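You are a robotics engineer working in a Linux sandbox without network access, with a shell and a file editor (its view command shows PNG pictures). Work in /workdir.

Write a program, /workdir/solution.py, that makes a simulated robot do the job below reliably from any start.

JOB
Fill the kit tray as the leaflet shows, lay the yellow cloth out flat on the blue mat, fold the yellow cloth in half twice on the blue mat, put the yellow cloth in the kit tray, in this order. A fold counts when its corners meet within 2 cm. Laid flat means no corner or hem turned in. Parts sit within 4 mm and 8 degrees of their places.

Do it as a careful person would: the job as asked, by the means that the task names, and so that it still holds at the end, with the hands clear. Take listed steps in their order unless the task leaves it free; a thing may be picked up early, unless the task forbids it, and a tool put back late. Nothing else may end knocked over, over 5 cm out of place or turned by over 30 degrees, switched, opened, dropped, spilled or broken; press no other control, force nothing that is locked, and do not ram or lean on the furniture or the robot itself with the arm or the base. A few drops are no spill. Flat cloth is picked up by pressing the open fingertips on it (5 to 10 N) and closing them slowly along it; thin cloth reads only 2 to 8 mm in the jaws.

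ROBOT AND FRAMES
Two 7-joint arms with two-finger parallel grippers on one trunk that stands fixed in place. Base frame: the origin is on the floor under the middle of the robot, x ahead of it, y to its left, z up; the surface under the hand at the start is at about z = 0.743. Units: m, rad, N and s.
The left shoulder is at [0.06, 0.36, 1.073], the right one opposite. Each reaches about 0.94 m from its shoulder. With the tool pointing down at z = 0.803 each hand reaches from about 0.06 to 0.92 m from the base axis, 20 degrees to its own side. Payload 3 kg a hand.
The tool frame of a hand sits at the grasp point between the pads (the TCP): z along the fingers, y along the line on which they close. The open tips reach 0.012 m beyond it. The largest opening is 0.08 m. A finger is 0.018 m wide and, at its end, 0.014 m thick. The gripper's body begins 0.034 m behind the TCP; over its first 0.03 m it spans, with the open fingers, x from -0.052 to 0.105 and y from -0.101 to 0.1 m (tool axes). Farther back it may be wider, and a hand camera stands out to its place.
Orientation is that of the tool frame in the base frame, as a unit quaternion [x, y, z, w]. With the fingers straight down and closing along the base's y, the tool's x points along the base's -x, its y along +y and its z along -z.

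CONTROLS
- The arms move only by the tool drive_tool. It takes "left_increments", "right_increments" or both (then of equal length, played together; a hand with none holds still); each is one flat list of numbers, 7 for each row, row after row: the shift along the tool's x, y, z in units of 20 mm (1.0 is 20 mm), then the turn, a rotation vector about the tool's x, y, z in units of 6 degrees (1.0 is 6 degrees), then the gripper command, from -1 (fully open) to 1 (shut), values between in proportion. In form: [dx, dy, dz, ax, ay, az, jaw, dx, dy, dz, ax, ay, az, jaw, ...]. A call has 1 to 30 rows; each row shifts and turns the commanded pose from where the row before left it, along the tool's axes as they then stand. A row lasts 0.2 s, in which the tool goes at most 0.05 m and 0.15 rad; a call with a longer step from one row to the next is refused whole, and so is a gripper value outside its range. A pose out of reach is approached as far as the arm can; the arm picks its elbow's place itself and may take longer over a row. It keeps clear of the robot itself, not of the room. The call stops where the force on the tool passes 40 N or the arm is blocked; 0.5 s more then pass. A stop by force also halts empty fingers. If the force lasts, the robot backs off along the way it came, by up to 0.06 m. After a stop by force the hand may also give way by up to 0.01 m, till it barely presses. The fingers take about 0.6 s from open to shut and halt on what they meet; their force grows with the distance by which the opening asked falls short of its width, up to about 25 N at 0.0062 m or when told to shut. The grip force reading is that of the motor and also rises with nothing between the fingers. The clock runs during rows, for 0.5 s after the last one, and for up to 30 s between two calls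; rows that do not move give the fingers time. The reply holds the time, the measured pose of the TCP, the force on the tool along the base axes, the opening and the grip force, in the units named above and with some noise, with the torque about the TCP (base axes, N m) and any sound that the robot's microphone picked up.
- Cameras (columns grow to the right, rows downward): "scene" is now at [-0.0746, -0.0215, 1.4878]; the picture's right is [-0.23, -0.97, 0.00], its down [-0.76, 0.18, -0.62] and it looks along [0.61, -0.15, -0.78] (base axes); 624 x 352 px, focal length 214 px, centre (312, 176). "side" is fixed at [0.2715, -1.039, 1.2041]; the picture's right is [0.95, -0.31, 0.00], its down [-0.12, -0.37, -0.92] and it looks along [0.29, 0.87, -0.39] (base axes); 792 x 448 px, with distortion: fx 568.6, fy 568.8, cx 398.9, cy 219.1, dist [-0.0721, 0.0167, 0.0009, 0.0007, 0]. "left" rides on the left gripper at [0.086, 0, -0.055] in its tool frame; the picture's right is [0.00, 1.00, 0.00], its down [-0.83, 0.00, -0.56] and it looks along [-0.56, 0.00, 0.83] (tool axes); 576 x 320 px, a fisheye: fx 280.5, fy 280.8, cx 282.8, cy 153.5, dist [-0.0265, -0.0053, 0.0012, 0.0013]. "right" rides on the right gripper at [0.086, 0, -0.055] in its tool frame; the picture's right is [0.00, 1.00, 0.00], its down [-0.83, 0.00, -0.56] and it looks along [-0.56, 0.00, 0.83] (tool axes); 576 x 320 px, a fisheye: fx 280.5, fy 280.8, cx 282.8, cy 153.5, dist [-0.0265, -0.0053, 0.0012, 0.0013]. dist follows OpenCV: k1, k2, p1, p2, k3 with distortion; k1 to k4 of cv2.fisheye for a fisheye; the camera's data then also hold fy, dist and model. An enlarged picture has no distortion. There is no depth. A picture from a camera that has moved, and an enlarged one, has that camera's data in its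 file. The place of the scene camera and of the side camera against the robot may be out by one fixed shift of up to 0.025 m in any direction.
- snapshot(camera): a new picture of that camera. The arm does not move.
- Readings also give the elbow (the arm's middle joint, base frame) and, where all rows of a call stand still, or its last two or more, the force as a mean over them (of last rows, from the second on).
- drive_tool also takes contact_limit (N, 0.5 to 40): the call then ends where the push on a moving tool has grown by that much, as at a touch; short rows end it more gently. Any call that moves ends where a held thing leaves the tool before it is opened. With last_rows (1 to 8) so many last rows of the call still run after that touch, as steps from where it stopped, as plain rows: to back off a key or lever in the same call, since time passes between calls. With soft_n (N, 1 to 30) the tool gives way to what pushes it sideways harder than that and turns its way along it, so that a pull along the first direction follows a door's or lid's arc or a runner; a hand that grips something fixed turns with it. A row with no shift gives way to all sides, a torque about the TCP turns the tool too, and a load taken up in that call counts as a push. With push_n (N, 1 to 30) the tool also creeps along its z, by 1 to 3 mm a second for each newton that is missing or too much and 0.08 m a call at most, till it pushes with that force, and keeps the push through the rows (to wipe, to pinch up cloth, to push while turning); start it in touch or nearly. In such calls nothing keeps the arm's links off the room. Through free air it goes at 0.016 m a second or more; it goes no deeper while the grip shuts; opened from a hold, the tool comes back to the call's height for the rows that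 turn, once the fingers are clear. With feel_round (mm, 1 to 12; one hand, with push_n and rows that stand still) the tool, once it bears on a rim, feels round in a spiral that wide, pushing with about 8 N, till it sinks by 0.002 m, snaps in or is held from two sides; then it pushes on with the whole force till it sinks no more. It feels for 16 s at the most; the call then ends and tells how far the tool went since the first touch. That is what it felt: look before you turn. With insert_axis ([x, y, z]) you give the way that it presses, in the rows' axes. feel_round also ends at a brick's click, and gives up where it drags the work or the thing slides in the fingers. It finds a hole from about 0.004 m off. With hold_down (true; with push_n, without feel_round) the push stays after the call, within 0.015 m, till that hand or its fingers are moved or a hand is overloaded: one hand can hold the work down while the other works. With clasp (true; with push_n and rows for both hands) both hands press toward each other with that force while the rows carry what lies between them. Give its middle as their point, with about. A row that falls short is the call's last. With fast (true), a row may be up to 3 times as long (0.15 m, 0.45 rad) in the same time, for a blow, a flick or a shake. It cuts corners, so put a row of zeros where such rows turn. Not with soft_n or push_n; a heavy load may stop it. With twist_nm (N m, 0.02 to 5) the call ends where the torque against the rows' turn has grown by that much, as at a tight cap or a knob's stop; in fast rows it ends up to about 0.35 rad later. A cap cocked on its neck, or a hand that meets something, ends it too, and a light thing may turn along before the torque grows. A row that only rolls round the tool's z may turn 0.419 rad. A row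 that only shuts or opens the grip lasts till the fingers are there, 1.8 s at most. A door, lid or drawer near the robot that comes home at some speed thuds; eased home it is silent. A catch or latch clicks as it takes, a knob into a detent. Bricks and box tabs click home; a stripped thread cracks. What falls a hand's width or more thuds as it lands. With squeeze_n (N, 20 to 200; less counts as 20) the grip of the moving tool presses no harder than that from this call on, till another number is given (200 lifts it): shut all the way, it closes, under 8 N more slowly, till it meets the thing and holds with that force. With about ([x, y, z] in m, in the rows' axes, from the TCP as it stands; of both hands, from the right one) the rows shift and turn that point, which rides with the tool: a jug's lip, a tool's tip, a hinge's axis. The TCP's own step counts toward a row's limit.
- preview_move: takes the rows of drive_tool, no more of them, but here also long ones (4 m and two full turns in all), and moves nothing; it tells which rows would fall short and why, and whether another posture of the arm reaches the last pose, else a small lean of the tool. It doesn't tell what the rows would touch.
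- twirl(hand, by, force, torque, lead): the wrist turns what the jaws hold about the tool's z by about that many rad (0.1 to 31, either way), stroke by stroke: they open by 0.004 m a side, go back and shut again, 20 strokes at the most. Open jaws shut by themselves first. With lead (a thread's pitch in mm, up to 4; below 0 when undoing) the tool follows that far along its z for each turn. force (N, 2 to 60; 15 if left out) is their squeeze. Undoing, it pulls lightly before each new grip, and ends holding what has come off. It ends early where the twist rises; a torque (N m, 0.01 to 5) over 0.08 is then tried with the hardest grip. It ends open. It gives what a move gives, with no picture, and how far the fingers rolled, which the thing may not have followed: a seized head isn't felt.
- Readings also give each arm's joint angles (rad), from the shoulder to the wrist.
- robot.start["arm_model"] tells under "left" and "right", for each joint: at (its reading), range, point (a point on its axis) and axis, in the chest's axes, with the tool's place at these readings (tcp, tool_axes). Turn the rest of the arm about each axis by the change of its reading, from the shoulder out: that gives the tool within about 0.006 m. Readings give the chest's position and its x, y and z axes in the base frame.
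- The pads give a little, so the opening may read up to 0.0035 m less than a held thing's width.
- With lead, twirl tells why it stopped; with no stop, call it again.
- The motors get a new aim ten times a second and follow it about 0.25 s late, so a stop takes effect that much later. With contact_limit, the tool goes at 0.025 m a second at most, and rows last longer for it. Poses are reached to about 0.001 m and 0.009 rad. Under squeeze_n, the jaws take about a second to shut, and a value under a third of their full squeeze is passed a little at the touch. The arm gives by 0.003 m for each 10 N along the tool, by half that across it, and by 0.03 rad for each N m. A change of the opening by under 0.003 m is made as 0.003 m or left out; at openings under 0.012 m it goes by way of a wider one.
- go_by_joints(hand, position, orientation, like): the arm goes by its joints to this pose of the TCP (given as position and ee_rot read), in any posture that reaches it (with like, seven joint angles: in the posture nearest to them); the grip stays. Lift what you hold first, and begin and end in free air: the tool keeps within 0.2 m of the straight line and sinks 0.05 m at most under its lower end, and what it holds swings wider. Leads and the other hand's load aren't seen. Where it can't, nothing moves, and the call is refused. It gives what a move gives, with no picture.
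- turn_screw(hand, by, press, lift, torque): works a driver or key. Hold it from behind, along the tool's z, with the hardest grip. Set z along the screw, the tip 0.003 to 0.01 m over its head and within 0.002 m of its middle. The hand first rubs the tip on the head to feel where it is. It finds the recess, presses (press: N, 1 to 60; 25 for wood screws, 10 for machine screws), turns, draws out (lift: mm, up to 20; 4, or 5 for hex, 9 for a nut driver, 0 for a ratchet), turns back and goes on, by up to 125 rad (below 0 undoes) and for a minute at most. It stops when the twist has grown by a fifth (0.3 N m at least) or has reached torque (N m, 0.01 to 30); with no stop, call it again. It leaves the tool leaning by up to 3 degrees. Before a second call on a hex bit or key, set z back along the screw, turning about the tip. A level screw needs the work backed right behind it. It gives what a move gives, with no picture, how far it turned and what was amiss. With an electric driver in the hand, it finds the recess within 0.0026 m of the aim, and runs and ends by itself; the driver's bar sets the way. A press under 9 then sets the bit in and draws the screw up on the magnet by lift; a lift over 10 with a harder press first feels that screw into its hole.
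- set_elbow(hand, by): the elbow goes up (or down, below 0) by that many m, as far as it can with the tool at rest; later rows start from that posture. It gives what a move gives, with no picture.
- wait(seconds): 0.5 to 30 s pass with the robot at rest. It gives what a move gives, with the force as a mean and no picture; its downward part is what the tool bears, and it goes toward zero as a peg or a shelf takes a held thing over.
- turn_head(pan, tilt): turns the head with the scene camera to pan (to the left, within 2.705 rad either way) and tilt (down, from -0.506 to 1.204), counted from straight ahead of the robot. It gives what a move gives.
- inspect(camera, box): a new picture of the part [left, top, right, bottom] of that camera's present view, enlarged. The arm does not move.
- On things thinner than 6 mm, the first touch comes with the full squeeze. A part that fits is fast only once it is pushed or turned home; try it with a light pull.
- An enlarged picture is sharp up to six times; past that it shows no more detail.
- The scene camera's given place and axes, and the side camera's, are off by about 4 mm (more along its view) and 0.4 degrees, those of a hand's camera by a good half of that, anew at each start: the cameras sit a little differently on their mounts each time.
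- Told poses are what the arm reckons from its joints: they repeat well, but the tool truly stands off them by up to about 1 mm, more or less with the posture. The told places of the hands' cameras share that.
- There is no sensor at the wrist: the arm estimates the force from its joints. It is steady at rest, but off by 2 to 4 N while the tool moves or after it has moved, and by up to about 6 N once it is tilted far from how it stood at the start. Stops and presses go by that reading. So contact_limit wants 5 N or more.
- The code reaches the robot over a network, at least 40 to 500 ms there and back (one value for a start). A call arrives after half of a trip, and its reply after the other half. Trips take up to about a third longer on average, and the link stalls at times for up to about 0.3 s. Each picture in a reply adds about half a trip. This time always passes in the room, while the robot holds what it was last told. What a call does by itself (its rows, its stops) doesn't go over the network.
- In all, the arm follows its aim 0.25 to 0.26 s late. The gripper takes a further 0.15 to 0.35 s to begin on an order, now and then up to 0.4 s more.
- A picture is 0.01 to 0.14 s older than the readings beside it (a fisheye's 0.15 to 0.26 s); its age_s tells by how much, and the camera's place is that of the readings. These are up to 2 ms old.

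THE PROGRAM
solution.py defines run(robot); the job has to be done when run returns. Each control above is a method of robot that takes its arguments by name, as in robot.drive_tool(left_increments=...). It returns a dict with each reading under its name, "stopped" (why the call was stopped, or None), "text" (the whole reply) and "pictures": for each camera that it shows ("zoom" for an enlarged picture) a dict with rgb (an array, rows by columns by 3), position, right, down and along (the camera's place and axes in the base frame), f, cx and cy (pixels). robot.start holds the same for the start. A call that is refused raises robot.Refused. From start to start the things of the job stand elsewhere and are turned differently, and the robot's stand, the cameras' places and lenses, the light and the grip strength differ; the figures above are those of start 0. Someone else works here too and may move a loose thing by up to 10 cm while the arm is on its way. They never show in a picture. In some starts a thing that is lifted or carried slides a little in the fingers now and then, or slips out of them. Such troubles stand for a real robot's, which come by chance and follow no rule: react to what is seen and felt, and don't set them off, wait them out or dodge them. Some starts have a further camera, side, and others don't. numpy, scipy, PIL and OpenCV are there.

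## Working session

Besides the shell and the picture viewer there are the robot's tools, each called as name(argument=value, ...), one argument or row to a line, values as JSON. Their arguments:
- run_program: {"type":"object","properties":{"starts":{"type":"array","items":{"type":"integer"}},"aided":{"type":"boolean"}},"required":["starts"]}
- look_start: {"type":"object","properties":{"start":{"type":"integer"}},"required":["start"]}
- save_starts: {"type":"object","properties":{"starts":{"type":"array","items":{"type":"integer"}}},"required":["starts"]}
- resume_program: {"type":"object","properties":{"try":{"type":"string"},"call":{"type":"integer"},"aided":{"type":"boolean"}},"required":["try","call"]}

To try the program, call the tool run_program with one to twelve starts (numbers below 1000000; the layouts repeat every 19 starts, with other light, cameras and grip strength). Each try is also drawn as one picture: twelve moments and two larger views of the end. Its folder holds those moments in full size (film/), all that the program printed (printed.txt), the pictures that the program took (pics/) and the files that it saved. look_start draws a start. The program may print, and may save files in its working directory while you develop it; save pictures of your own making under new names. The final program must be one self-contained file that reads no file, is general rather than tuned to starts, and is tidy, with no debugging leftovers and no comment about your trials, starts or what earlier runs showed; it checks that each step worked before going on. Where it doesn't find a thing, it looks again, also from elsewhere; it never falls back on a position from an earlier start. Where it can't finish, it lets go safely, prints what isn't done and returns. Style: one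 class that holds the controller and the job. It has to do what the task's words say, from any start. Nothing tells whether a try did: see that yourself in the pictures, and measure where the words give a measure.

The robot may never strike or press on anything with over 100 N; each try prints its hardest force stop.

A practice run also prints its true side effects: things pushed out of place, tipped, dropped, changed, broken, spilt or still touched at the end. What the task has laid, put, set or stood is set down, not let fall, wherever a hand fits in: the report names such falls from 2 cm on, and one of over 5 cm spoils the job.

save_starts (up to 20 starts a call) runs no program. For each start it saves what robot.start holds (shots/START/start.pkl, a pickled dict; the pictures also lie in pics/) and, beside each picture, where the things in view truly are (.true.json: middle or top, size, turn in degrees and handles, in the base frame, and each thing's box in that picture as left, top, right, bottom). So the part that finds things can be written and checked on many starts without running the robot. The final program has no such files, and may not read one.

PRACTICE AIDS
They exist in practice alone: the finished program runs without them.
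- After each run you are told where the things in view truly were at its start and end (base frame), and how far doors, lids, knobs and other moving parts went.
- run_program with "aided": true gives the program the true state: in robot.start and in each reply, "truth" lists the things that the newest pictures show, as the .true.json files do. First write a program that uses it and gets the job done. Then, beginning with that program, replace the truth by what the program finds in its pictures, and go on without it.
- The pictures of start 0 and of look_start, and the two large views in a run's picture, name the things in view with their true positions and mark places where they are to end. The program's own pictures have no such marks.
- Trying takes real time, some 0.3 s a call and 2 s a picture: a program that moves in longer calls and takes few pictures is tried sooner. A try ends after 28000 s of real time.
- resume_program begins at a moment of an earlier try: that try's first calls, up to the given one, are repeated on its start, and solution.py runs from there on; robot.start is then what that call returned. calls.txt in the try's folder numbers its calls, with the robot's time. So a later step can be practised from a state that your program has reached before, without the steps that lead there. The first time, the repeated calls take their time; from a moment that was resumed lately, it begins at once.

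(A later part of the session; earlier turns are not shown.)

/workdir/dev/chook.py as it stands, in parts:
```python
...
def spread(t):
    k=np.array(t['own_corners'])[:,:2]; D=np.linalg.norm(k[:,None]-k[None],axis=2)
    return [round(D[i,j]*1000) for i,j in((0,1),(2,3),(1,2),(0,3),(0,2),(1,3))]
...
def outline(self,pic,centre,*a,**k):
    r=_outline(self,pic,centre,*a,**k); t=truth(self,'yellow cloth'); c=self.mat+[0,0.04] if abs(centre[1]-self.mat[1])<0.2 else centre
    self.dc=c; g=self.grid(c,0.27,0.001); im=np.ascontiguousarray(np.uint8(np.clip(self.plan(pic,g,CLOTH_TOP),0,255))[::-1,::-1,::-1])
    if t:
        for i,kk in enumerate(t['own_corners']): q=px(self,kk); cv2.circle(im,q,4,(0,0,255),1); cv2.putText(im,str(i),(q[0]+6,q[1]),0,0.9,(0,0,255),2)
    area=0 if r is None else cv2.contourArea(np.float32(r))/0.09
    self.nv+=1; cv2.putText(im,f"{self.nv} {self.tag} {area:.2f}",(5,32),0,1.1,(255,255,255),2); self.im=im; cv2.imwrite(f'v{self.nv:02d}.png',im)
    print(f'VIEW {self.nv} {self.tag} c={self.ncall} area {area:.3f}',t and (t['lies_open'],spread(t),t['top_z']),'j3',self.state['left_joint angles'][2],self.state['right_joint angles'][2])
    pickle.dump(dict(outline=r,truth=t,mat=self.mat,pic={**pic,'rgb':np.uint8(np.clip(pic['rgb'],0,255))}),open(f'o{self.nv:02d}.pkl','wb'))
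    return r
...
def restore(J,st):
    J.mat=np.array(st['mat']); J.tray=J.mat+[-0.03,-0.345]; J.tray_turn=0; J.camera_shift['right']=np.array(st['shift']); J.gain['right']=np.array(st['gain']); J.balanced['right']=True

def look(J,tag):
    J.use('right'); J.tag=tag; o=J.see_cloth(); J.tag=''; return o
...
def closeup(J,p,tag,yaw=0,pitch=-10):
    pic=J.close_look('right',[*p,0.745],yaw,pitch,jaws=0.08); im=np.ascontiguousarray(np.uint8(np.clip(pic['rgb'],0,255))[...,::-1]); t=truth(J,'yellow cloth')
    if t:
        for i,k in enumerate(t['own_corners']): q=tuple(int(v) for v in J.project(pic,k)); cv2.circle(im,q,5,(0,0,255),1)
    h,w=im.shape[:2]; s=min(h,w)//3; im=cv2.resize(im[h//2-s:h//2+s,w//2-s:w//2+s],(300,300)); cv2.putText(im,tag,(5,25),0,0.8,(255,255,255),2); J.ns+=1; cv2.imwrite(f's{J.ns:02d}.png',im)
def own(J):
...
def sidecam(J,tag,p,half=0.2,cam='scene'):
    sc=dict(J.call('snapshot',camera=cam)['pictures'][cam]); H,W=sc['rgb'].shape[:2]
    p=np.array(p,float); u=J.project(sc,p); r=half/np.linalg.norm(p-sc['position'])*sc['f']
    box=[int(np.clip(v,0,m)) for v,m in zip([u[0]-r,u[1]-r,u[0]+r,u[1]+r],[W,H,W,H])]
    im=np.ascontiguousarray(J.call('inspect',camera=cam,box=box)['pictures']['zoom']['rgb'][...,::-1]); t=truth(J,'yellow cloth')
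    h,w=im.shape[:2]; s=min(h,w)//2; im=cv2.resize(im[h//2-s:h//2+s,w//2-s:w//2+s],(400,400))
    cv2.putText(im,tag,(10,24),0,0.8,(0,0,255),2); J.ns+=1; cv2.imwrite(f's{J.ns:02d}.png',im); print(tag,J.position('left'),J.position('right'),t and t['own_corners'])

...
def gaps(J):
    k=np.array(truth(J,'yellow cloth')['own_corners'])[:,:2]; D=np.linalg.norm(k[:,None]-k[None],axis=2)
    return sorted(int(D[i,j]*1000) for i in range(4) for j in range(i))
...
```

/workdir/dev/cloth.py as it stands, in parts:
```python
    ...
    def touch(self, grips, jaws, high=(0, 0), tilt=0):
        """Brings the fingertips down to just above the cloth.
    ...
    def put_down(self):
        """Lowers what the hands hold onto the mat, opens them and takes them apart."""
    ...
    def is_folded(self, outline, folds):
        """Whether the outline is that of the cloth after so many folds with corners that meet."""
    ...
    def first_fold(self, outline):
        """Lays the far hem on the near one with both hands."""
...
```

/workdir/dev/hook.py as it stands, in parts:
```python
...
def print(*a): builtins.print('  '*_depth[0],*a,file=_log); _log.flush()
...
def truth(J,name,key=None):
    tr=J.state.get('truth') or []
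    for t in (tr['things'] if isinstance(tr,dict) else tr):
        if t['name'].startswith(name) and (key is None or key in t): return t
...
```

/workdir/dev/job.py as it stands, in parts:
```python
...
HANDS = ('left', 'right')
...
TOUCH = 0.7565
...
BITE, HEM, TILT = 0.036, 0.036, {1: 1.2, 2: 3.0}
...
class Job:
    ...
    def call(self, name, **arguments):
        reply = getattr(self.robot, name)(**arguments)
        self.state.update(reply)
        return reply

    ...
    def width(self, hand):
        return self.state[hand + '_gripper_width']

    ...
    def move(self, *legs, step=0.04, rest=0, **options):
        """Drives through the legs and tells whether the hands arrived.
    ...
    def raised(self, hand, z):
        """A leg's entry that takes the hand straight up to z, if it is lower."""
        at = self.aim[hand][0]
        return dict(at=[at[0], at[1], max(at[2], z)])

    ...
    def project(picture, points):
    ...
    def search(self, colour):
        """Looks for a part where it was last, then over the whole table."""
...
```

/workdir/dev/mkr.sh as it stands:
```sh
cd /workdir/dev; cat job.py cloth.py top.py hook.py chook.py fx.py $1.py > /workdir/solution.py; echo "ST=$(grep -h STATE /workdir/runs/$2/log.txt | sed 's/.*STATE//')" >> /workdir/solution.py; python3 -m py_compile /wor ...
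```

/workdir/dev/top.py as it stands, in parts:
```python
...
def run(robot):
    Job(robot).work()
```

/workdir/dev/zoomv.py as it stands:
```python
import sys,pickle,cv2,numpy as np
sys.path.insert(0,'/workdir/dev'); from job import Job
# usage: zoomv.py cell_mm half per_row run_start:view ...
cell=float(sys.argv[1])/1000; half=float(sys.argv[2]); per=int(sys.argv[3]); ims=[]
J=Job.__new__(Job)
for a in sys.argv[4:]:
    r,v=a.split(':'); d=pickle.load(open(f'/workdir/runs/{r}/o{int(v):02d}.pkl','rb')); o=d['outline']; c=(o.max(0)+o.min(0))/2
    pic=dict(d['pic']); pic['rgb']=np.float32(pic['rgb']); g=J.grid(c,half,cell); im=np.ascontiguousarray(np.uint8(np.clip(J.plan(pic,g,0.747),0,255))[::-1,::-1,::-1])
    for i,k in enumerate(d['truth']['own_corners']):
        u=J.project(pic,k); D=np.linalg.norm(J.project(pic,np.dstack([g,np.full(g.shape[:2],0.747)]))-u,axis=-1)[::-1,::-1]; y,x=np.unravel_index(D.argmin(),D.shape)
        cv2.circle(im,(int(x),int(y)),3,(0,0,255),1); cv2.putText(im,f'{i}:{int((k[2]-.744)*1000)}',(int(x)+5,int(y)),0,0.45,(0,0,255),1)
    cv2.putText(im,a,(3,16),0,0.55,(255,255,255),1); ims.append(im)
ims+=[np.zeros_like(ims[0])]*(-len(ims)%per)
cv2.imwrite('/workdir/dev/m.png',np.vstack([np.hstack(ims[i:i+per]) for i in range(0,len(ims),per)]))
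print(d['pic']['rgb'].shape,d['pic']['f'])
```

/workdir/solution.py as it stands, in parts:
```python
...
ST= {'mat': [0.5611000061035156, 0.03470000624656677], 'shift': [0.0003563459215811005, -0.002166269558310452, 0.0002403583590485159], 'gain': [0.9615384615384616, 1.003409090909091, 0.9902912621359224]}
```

```bash
cd /workdir; for s in 2 3 9 11 13 15 16; do echo $s $(grep -B6 "RES f[12]" runs/038_start$s/log.txt | grep -E "VIEW|RES f" | sed -E 's/.*VIEW ([0-9]+).*/v\1/; s/ *RES //; s/ c [0-9]+//' | tr '\n' ' '); done
```

```text
2 v14 f1 True [15, 31] v16 f2 True 49
3 v13 f1 True [7, 20] v15 f2 False 47 v26 f1 False [33, 40]
9 v15 f1 True [5, 8] v17 f2 True 28
11 v38 f1 True [9, 11] v40 f2 True 50
13 v14 f1 False [22, 32] v31 f1 True [8, 12] v33 f2 False 39
15 v9 f1 True [7, 17] v11 f2 False 50 v26 f1 True [9, 24] v28 f2 True 34
16 v21 f1 True [9, 23] v23 f2 True 67
```

```bash
cd /workdir; python3 dev/zoomv.py 0.9 0.17 5 038_start2:13 038_start2:14 038_start2:16 038_start3:13 038_start3:15 038_start9:14 038_start9:15 038_start9:17 038_start11:38 038_start11:40 038_start13:13 038_start13:14 038_start13:31 038_start13:33 038_start3:26 038_start15:9 038_start15:11 038_start15:28 038_start16:21 038_start16:23
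```

```text
(576, 576, 3) 343.9
```

View /workdir/dev/m.png

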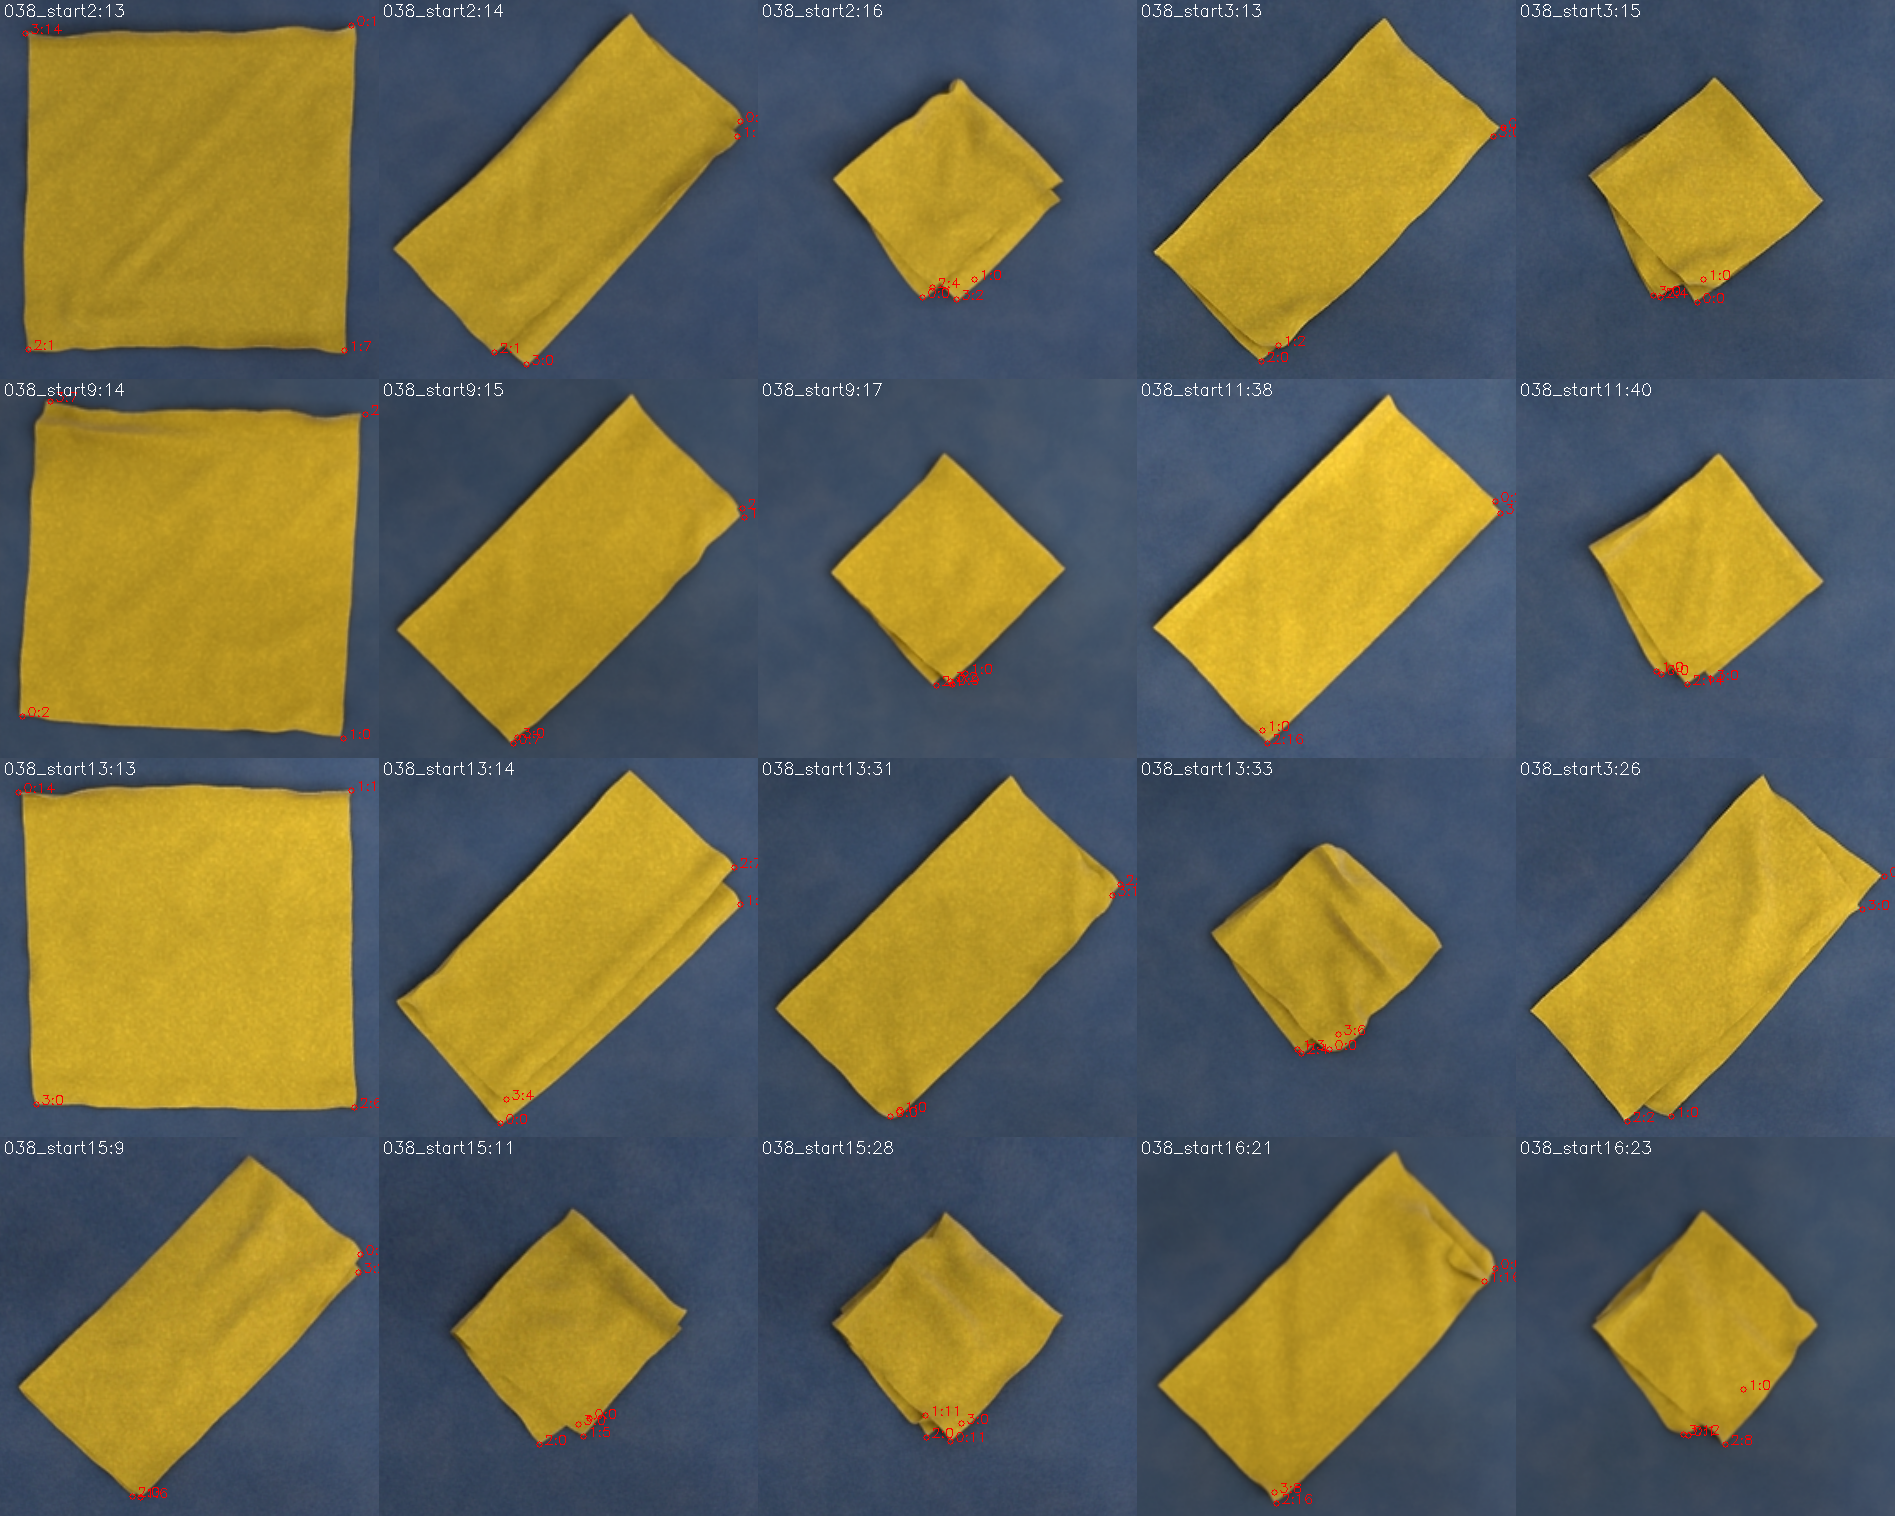

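```bash
cd /workdir; python3 - <<'EOF'
import re,glob,subprocess
A=[]
for s in (19,20,21,22,26,28,30,32,33,34,35,36):
    v=None;n=0
    for l in open(f'runs/048_start{s}/log.txt'):
        m=re.search(r'VIEW (\d+)',l)
        if m: v=int(m.group(1))
        if 'unfold arr' in l and n==0: A.append(f'048_start{s}:{v}')
        if l.strip().startswith('length') and n<2: A.append(f'048_start{s}:{v}'); n+=1
subprocess.run(['python3','dev/zoomv.py','1.35','0.21','6']+A)
EOF
```

```text
(576, 576, 3) 343.9
```

View /workdir/dev/m.png

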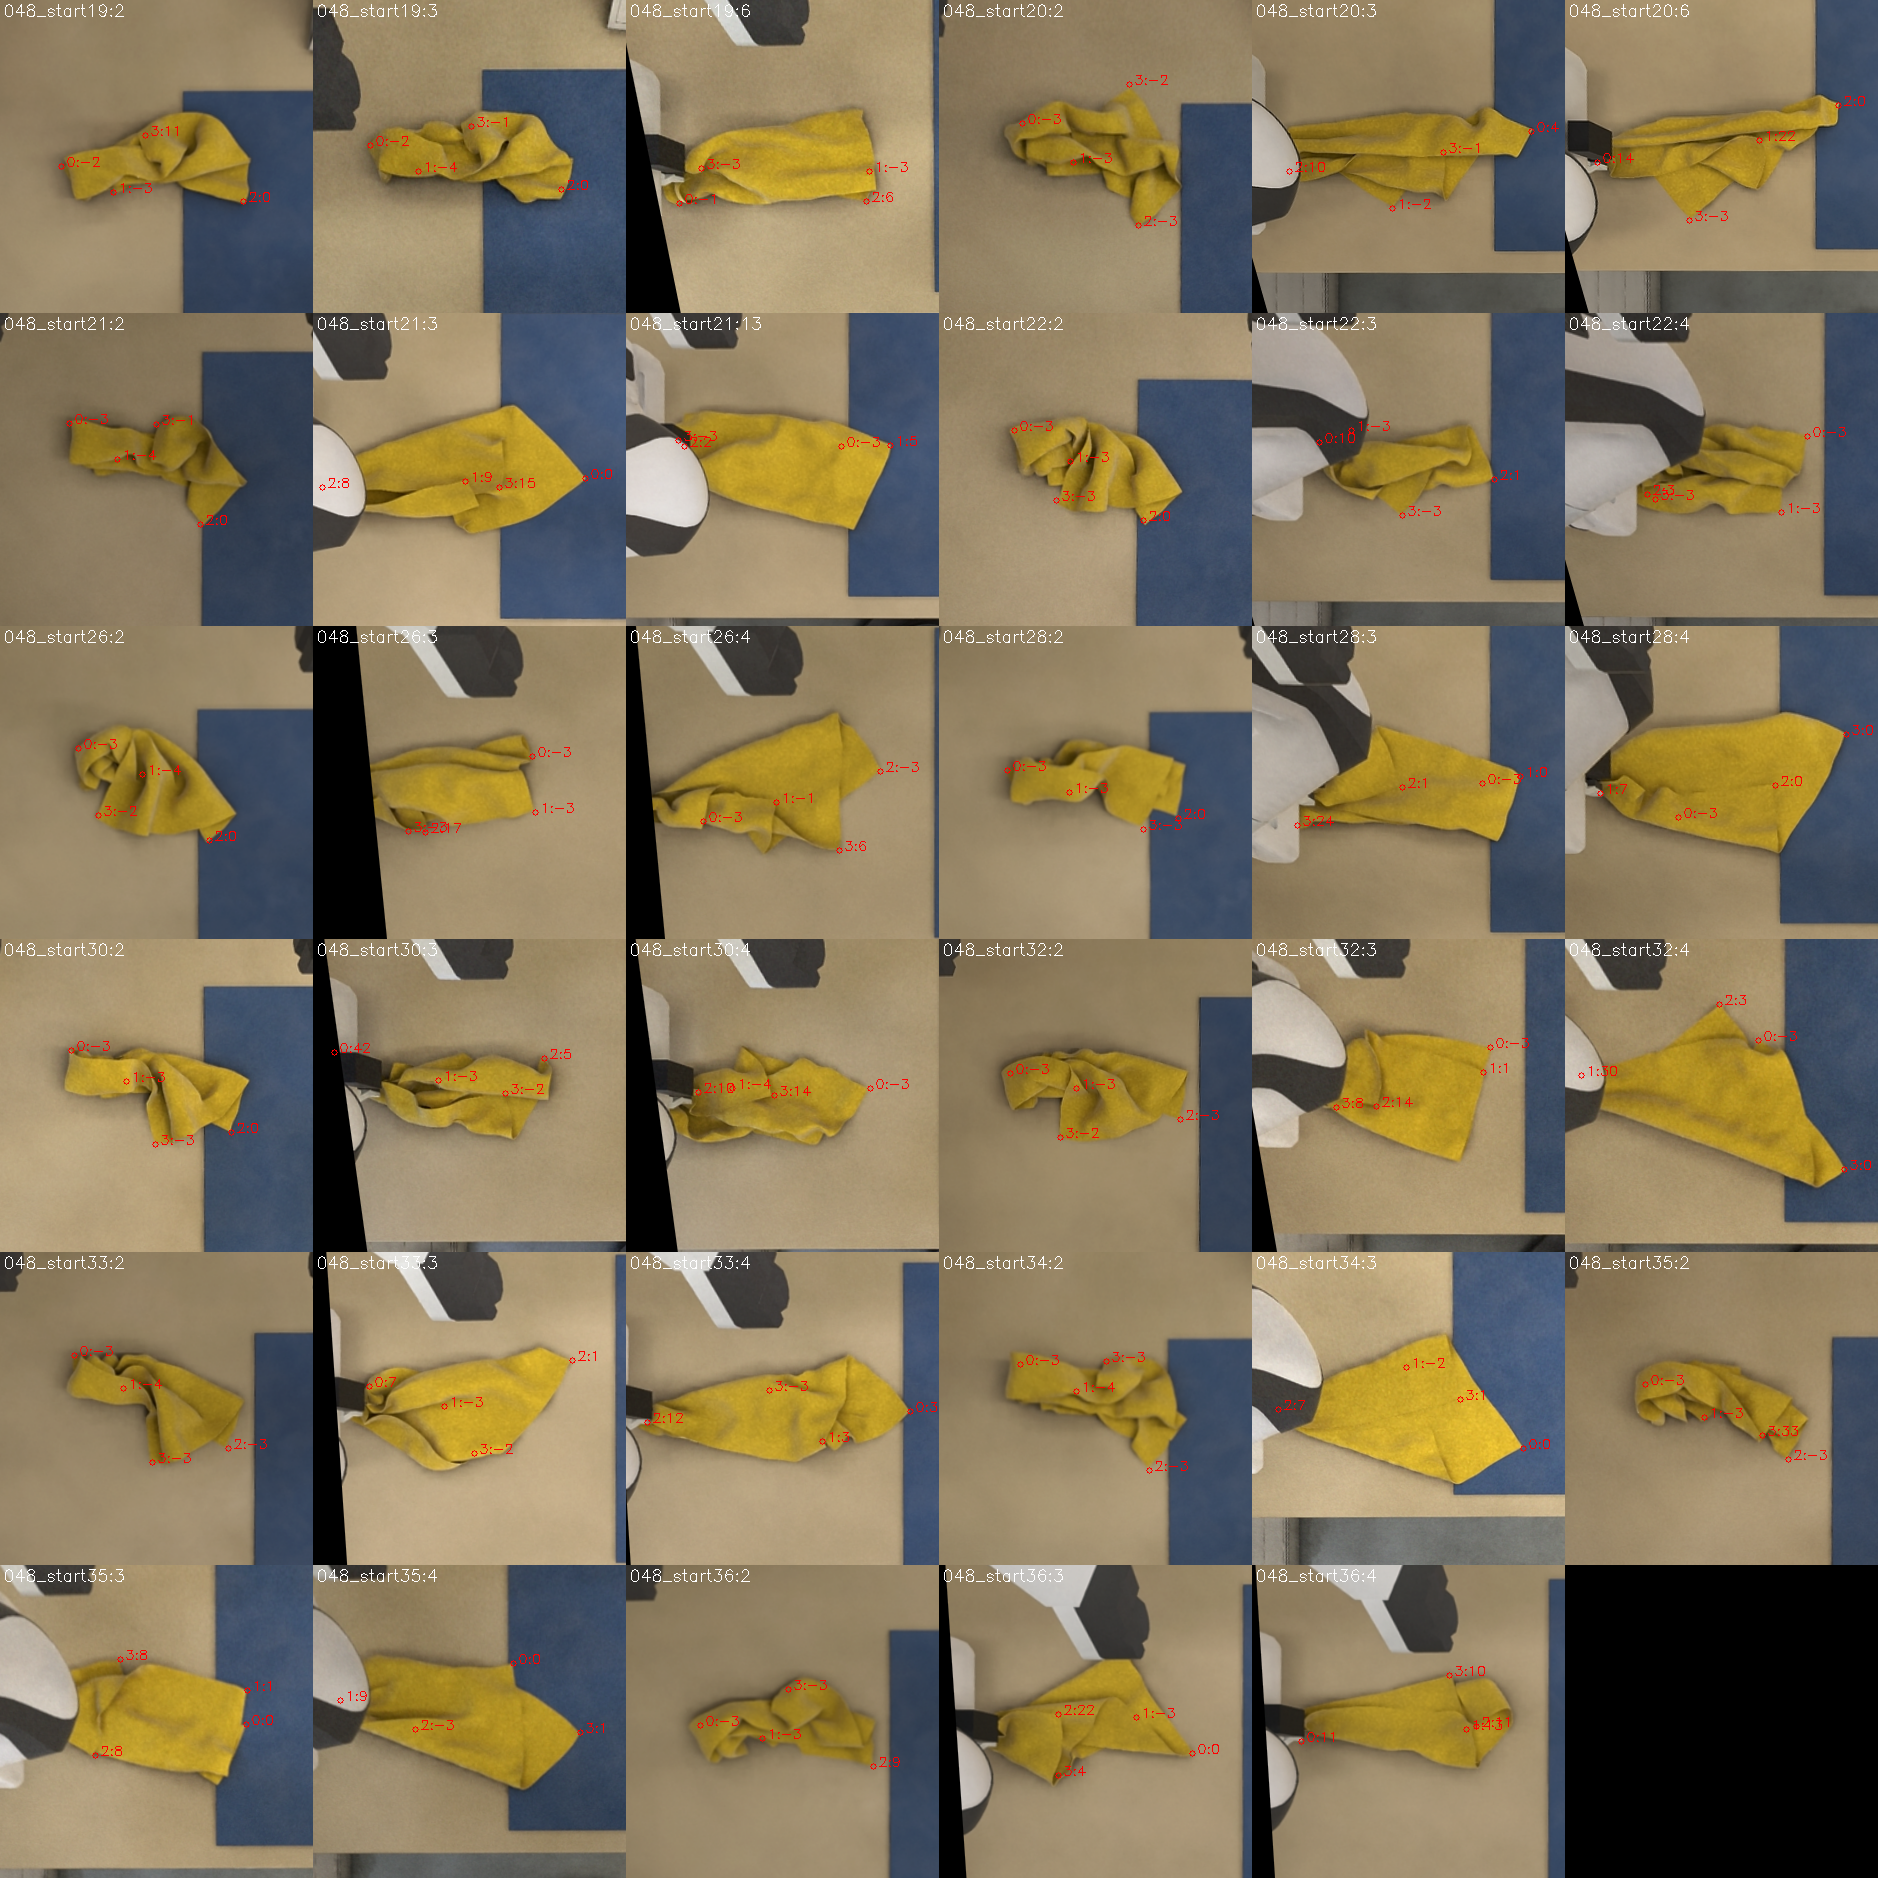

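```bash
cd /workdir; cat >> dev/chook.py <<'EOF'
def prof(J,tag,hands=HANDS,box=(213,105,353,215)):
    ims=[]
    for h in hands:
        pic=J.call('inspect',camera=h,box=list(box))['pictures']['zoom']; im=np.ascontiguousarray(pic['rgb'][...,::-1]); t=truth(J,'yellow cloth')
        if t:
            for k in t['own_corners']: q=tuple(int(v) for v in np.clip(J.project(pic,k),-999,9999)); cv2.circle(im,q,5,(0,0,255),2)
        im=cv2.resize(im,(380,int(380*im.shape[0]/im.shape[1])),interpolation=cv2.INTER_AREA); ims.append(im[:,::-1] if h=='left' else im)
    im=np.ascontiguousarray(np.vstack(ims)); cv2.putText(im,tag,(5,24),0,0.8,(0,0,255),2); J.ns+=1; cv2.imwrite(f's{J.ns:02d}.png',im)
EOF
cat > dev/tiles.py <<'EOF'
import sys,glob,cv2,numpy as np
run,w,per=sys.argv[1],int(sys.argv[2]),int(sys.argv[3]); fs=sorted(glob.glob(f'/workdir/runs/{run}*/s[0-9]*.png'))
if len(sys.argv)>4: fs=eval(f'fs[{sys.argv[4]}]')
ims=[cv2.imread(f) for f in fs]; ims=[cv2.resize(i,(w,int(w*i.shape[0]/i.shape[1])),interpolation=cv2.INTER_AREA) for i in ims]
H=max(i.shape[0] for i in ims); ims=[np.pad(i,((0,H-i.shape[0]+4),(0,2),(0,0))) for i in ims]; ims+=[np.zeros_like(ims[0])]*(-len(ims)%per)
cv2.imwrite('/workdir/dev/m.png',np.vstack([np.hstack(ims[i:i+per]) for i in range(0,len(ims),per)]))
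EOF
cat > dev/d3.py <<'EOF'
def dev(J):
    restore(J,ST); o=look(J,'0')
    def bite(grips,inward,layers):
        jaws=BITE+0.016; J.touch({h:(s-inward*jaws/2,y) for h,(s,y) in grips.items()},jaws,inward,TILT[layers])
        J.move({**{h:{} for h in grips},'rows':6},push_n=9); prof(J,'touch')
        for w in (0.026,0.014,0.0):
            J.move({**{h:dict(at=[*s-inward*w/2,J.aim[h][0][2]],jaws=w) for h,(s,_) in grips.items()},'rows':4},rest=5,push_n=9); prof(J,f'w{w}')
        print('RES',[J.width(h) for h in grips]); return True
    def land(hands,forward,layers):
        spots={h:J.aim[h][0][:2] for h in hands}; z=TOUCH+0.004; prof(J,'down')
        def go(face,rise,w):
            J.move({h:dict(at=[*s+(face+w/2)*forward,z+rise],jaws=w) for h,s in spots.items()},step=0.004,rest=2); prof(J,f'f{face*1000:.0f} z{rise*1000:.0f}')
        go(-0.012,0,0.04); go(0,0.002,0.04); go(0.01,0.005,0.04); go(0.02,0.007,0.04); go(0.034,0.002,0.04)
        J.move({**{h:{} for h in hands},'rows':6},push_n=5); prof(J,'press')
        J.move({h:J.raised(h,0.775) for h in hands},rest=2); prof(J,'up')
    J.bite,J.land=bite,land
    J.first_fold(o); J.put_down(); o=look(J,'f1'); print('RES',J.is_folded(o,1),gaps(J),J.ncall)
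EOF
sh dev/mkr.sh d3 032_start9
```

```text
(no output)
```

resume_program(
  try="032_start9",
  call=97,
  aided=true,
)

```text
start 9: the program ran to its end; ended at 405 s after 46 calls; force stops 0; side effects: none; picture: runs/050_start9/film.png
truly, at the start (base frame, m): green service fuse middle [0.479, 0.261, 0.765], turned -166.0 degrees; red service fuse middle [0.541, 0.485, 0.765], turned -65.0 degrees; blue service fuse middle [0.476, 0.374, 0.765], turned -56.0 degrees; yellow service fuse middle [0.426, 0.331, 0.765], turned 90.0 degrees; purple tape roll middle [0.379, 0.45, 0.749], turned 112.0 degrees; yellow cloth middle [0.679, 0.313, 0.76], its own corners [[0.693, 0.427, 0.741], [0.664, 0.343, 0.741], [0.627, 0.194, 0.744], [0.613, 0.242, 0.741]], 22% lying open; blue mat top [0.56, 0.03, 0.743], turned -90.0 degrees; kit tray top [0.49, -0.315, 0.744], turned -90.0 degrees; kit tray middle [0.53, -0.315, 0.76], turned -90.0 degrees
truly, at the end (base frame, m): green service fuse middle [0.562, 0.675, 0.765], turned 117.0 degrees; red service fuse middle [0.506, 0.673, 0.765], turned -168.0 degrees; blue service fuse middle [0.444, 0.674, 0.765], turned -147.0 degrees; yellow service fuse middle [0.384, 0.675, 0.765], turned 6.0 degrees; purple tape roll middle [0.392, 0.401, 0.749], turned 100.0 degrees; yellow cloth middle [0.497, 0.055, 0.746], its own corners [[0.42, -0.09, 0.745], [0.427, -0.081, 0.75], [0.437, 0.172, 0.754], [0.427, 0.205, 0.744]], 51% lying open; blue mat top [0.56, 0.03, 0.743], turned -90.0 degrees; kit tray top [0.49, -0.315, 0.744], turned -90.0 degrees
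```

```bash
cd /workdir; grep -E "RES|Error|VIEW" runs/050_start9/log.txt; python3 dev/tiles.py 050 310 6
```

```text
 VIEW 1 0 c=2 area 0.890 (0.94, [291, 289, 260, 292, 393, 408], 0.757) j3 0.593 0.367
 RES F1 before -34 17 z12 | -37 -2 z0 | 37 31 z1 | 39 -20 z0
 RES [0.0112, 0.004]
 RES    free 21 23 z6 | 28 10 z10 | 28 32 z1 | 40 -21 z0
 VIEW 2 f1 c=46 area 0.462 (0.51, [11, 34, 253, 295, 263, 286], 0.761) j3 0.801 0.576
 RES True [11, 34, 253, 262, 286, 295] 46
```

View /workdir/dev/m.png

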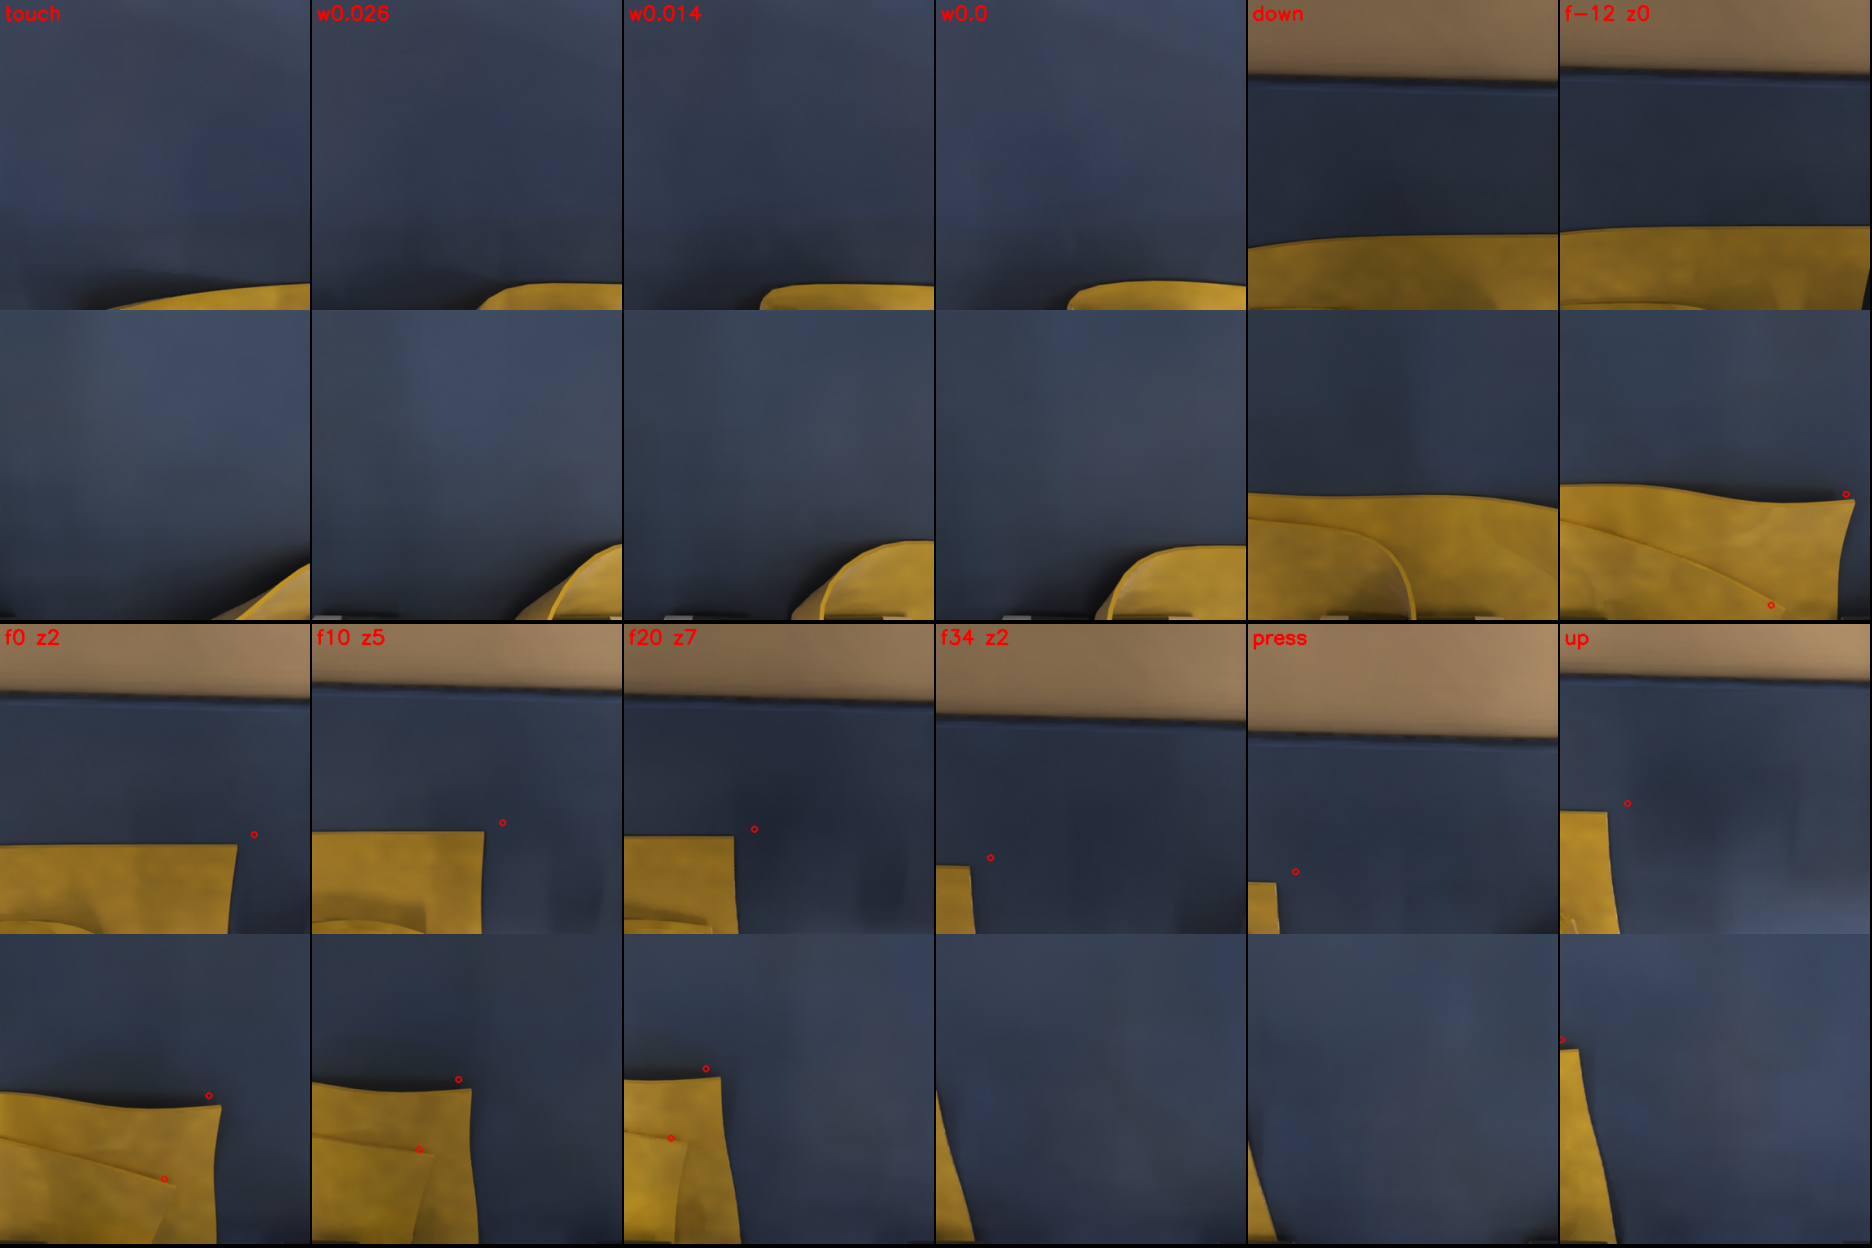

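```bash
cd /workdir; sed -i 's/box=(213,105,353,215)/box=(208,170,358,300)/' dev/chook.py; python3 - <<'EOF'
p='/workdir/dev/chook.py'; s=open(p).read()
s=s.replace("J.balanced['right']=True\n","J.balanced['right']=True\n    if 'tray' in st: J.tray=np.array(st['tray']); J.tray_turn=st['turn']; J.seats={k:np.array(v) for k,v in st['seats'].items()}\n",1)
s=s.replace("im=cv2.resize(im,(380,int(380*im.shape[0]/im.shape[1])),interpolation=cv2.INTER_AREA); ims","im=cv2.resize(im,(460,int(460*im.shape[0]/im.shape[1])),interpolation=cv2.INTER_AREA); ims")
open(p,'w').write(s)
EOF
sh dev/mkr.sh d3 048_start32; tail -1 solution.py | cut -c1-200
```

```text
ST= {'mat': [0.5568000078201294, -0.06810000538825989], 'shift': [-0.0018484601734869567, -0.001797358590754971, -0.001246802130060982], 'gain': [1.1029411764705883, 1.122457627118644, 1.1590909090909
```

resume_program(
  try="048_start32",
  call=199,
  aided=true,
)

```text
start 32: the program ran to its end; ended at 467 s after 46 calls; force stops 0; side effects: none; picture: runs/051_start32/film.png
truly, at the start (base frame, m): green service fuse middle [0.515, 0.286, 0.765], turned -145.0 degrees; red service fuse middle [0.492, 0.34, 0.765], turned 35.0 degrees; blue service fuse middle [0.385, 0.276, 0.765], turned 121.0 degrees; yellow service fuse middle [0.453, 0.168, 0.765], turned 53.0 degrees; purple tape roll middle [0.441, 0.429, 0.749], turned -129.0 degrees; yellow cloth middle [0.649, 0.293, 0.757], its own corners [[0.666, 0.39, 0.741], [0.646, 0.3, 0.741], [0.603, 0.157, 0.741], [0.578, 0.321, 0.742]], 26% lying open; blue mat top [0.56, -0.07, 0.743], turned -90.0 degrees; kit tray top [0.49, -0.415, 0.744], turned -90.0 degrees; service kit leaflet middle [0.933, -0.275, 0.873], turned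 -84.0 degrees; kit tray middle [0.53, -0.415, 0.76], turned -90.0 degrees
truly, at the end (base frame, m): green service fuse middle [0.639, -0.328, 0.769], turned -118.0 degrees; red service fuse middle [0.639, -0.361, 0.769], turned 64.0 degrees; blue service fuse middle [0.64, -0.396, 0.769], turned 129.0 degrees; yellow service fuse middle [0.639, -0.429, 0.769], turned 70.0 degrees; purple tape roll middle [0.639, -0.486, 0.771], turned -102.0 degrees; yellow cloth middle [0.472, -0.071, 0.746], its own corners [[0.388, 0.069, 0.744], [0.4, 0.066, 0.756], [0.414, -0.21, 0.745], [0.408, -0.223, 0.744]], 51% lying open; blue mat top [0.56, -0.07, 0.743], turned -90.0 degrees; kit tray top [0.49, -0.415, 0.744], turned -90.0 degrees
```

```bash
cd /workdir; grep -E "RES|Error|VIEW" runs/051_start32/log.txt; python3 dev/tiles.py 051 310 6
```

```text
 VIEW 1 0 c=2 area 0.921 (0.97, [288, 292, 281, 292, 406, 409], 0.751) j3 -0.663 0.178
 RES F1 before -38 20 z7 | -33 -19 z0 | 36 25 z0 | 35 -25 z0
 RES [0.0022, 0.0019]
 RES    free 29 17 z1 | 25 -18 z12 | 36 29 z0 | 37 -22 z0
 VIEW 2 f1 c=46 area 0.475 (0.51, [12, 14, 276, 293, 280, 289], 0.759) j3 -0.661 0.578
 RES True [12, 14, 276, 280, 289, 292] 46
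```

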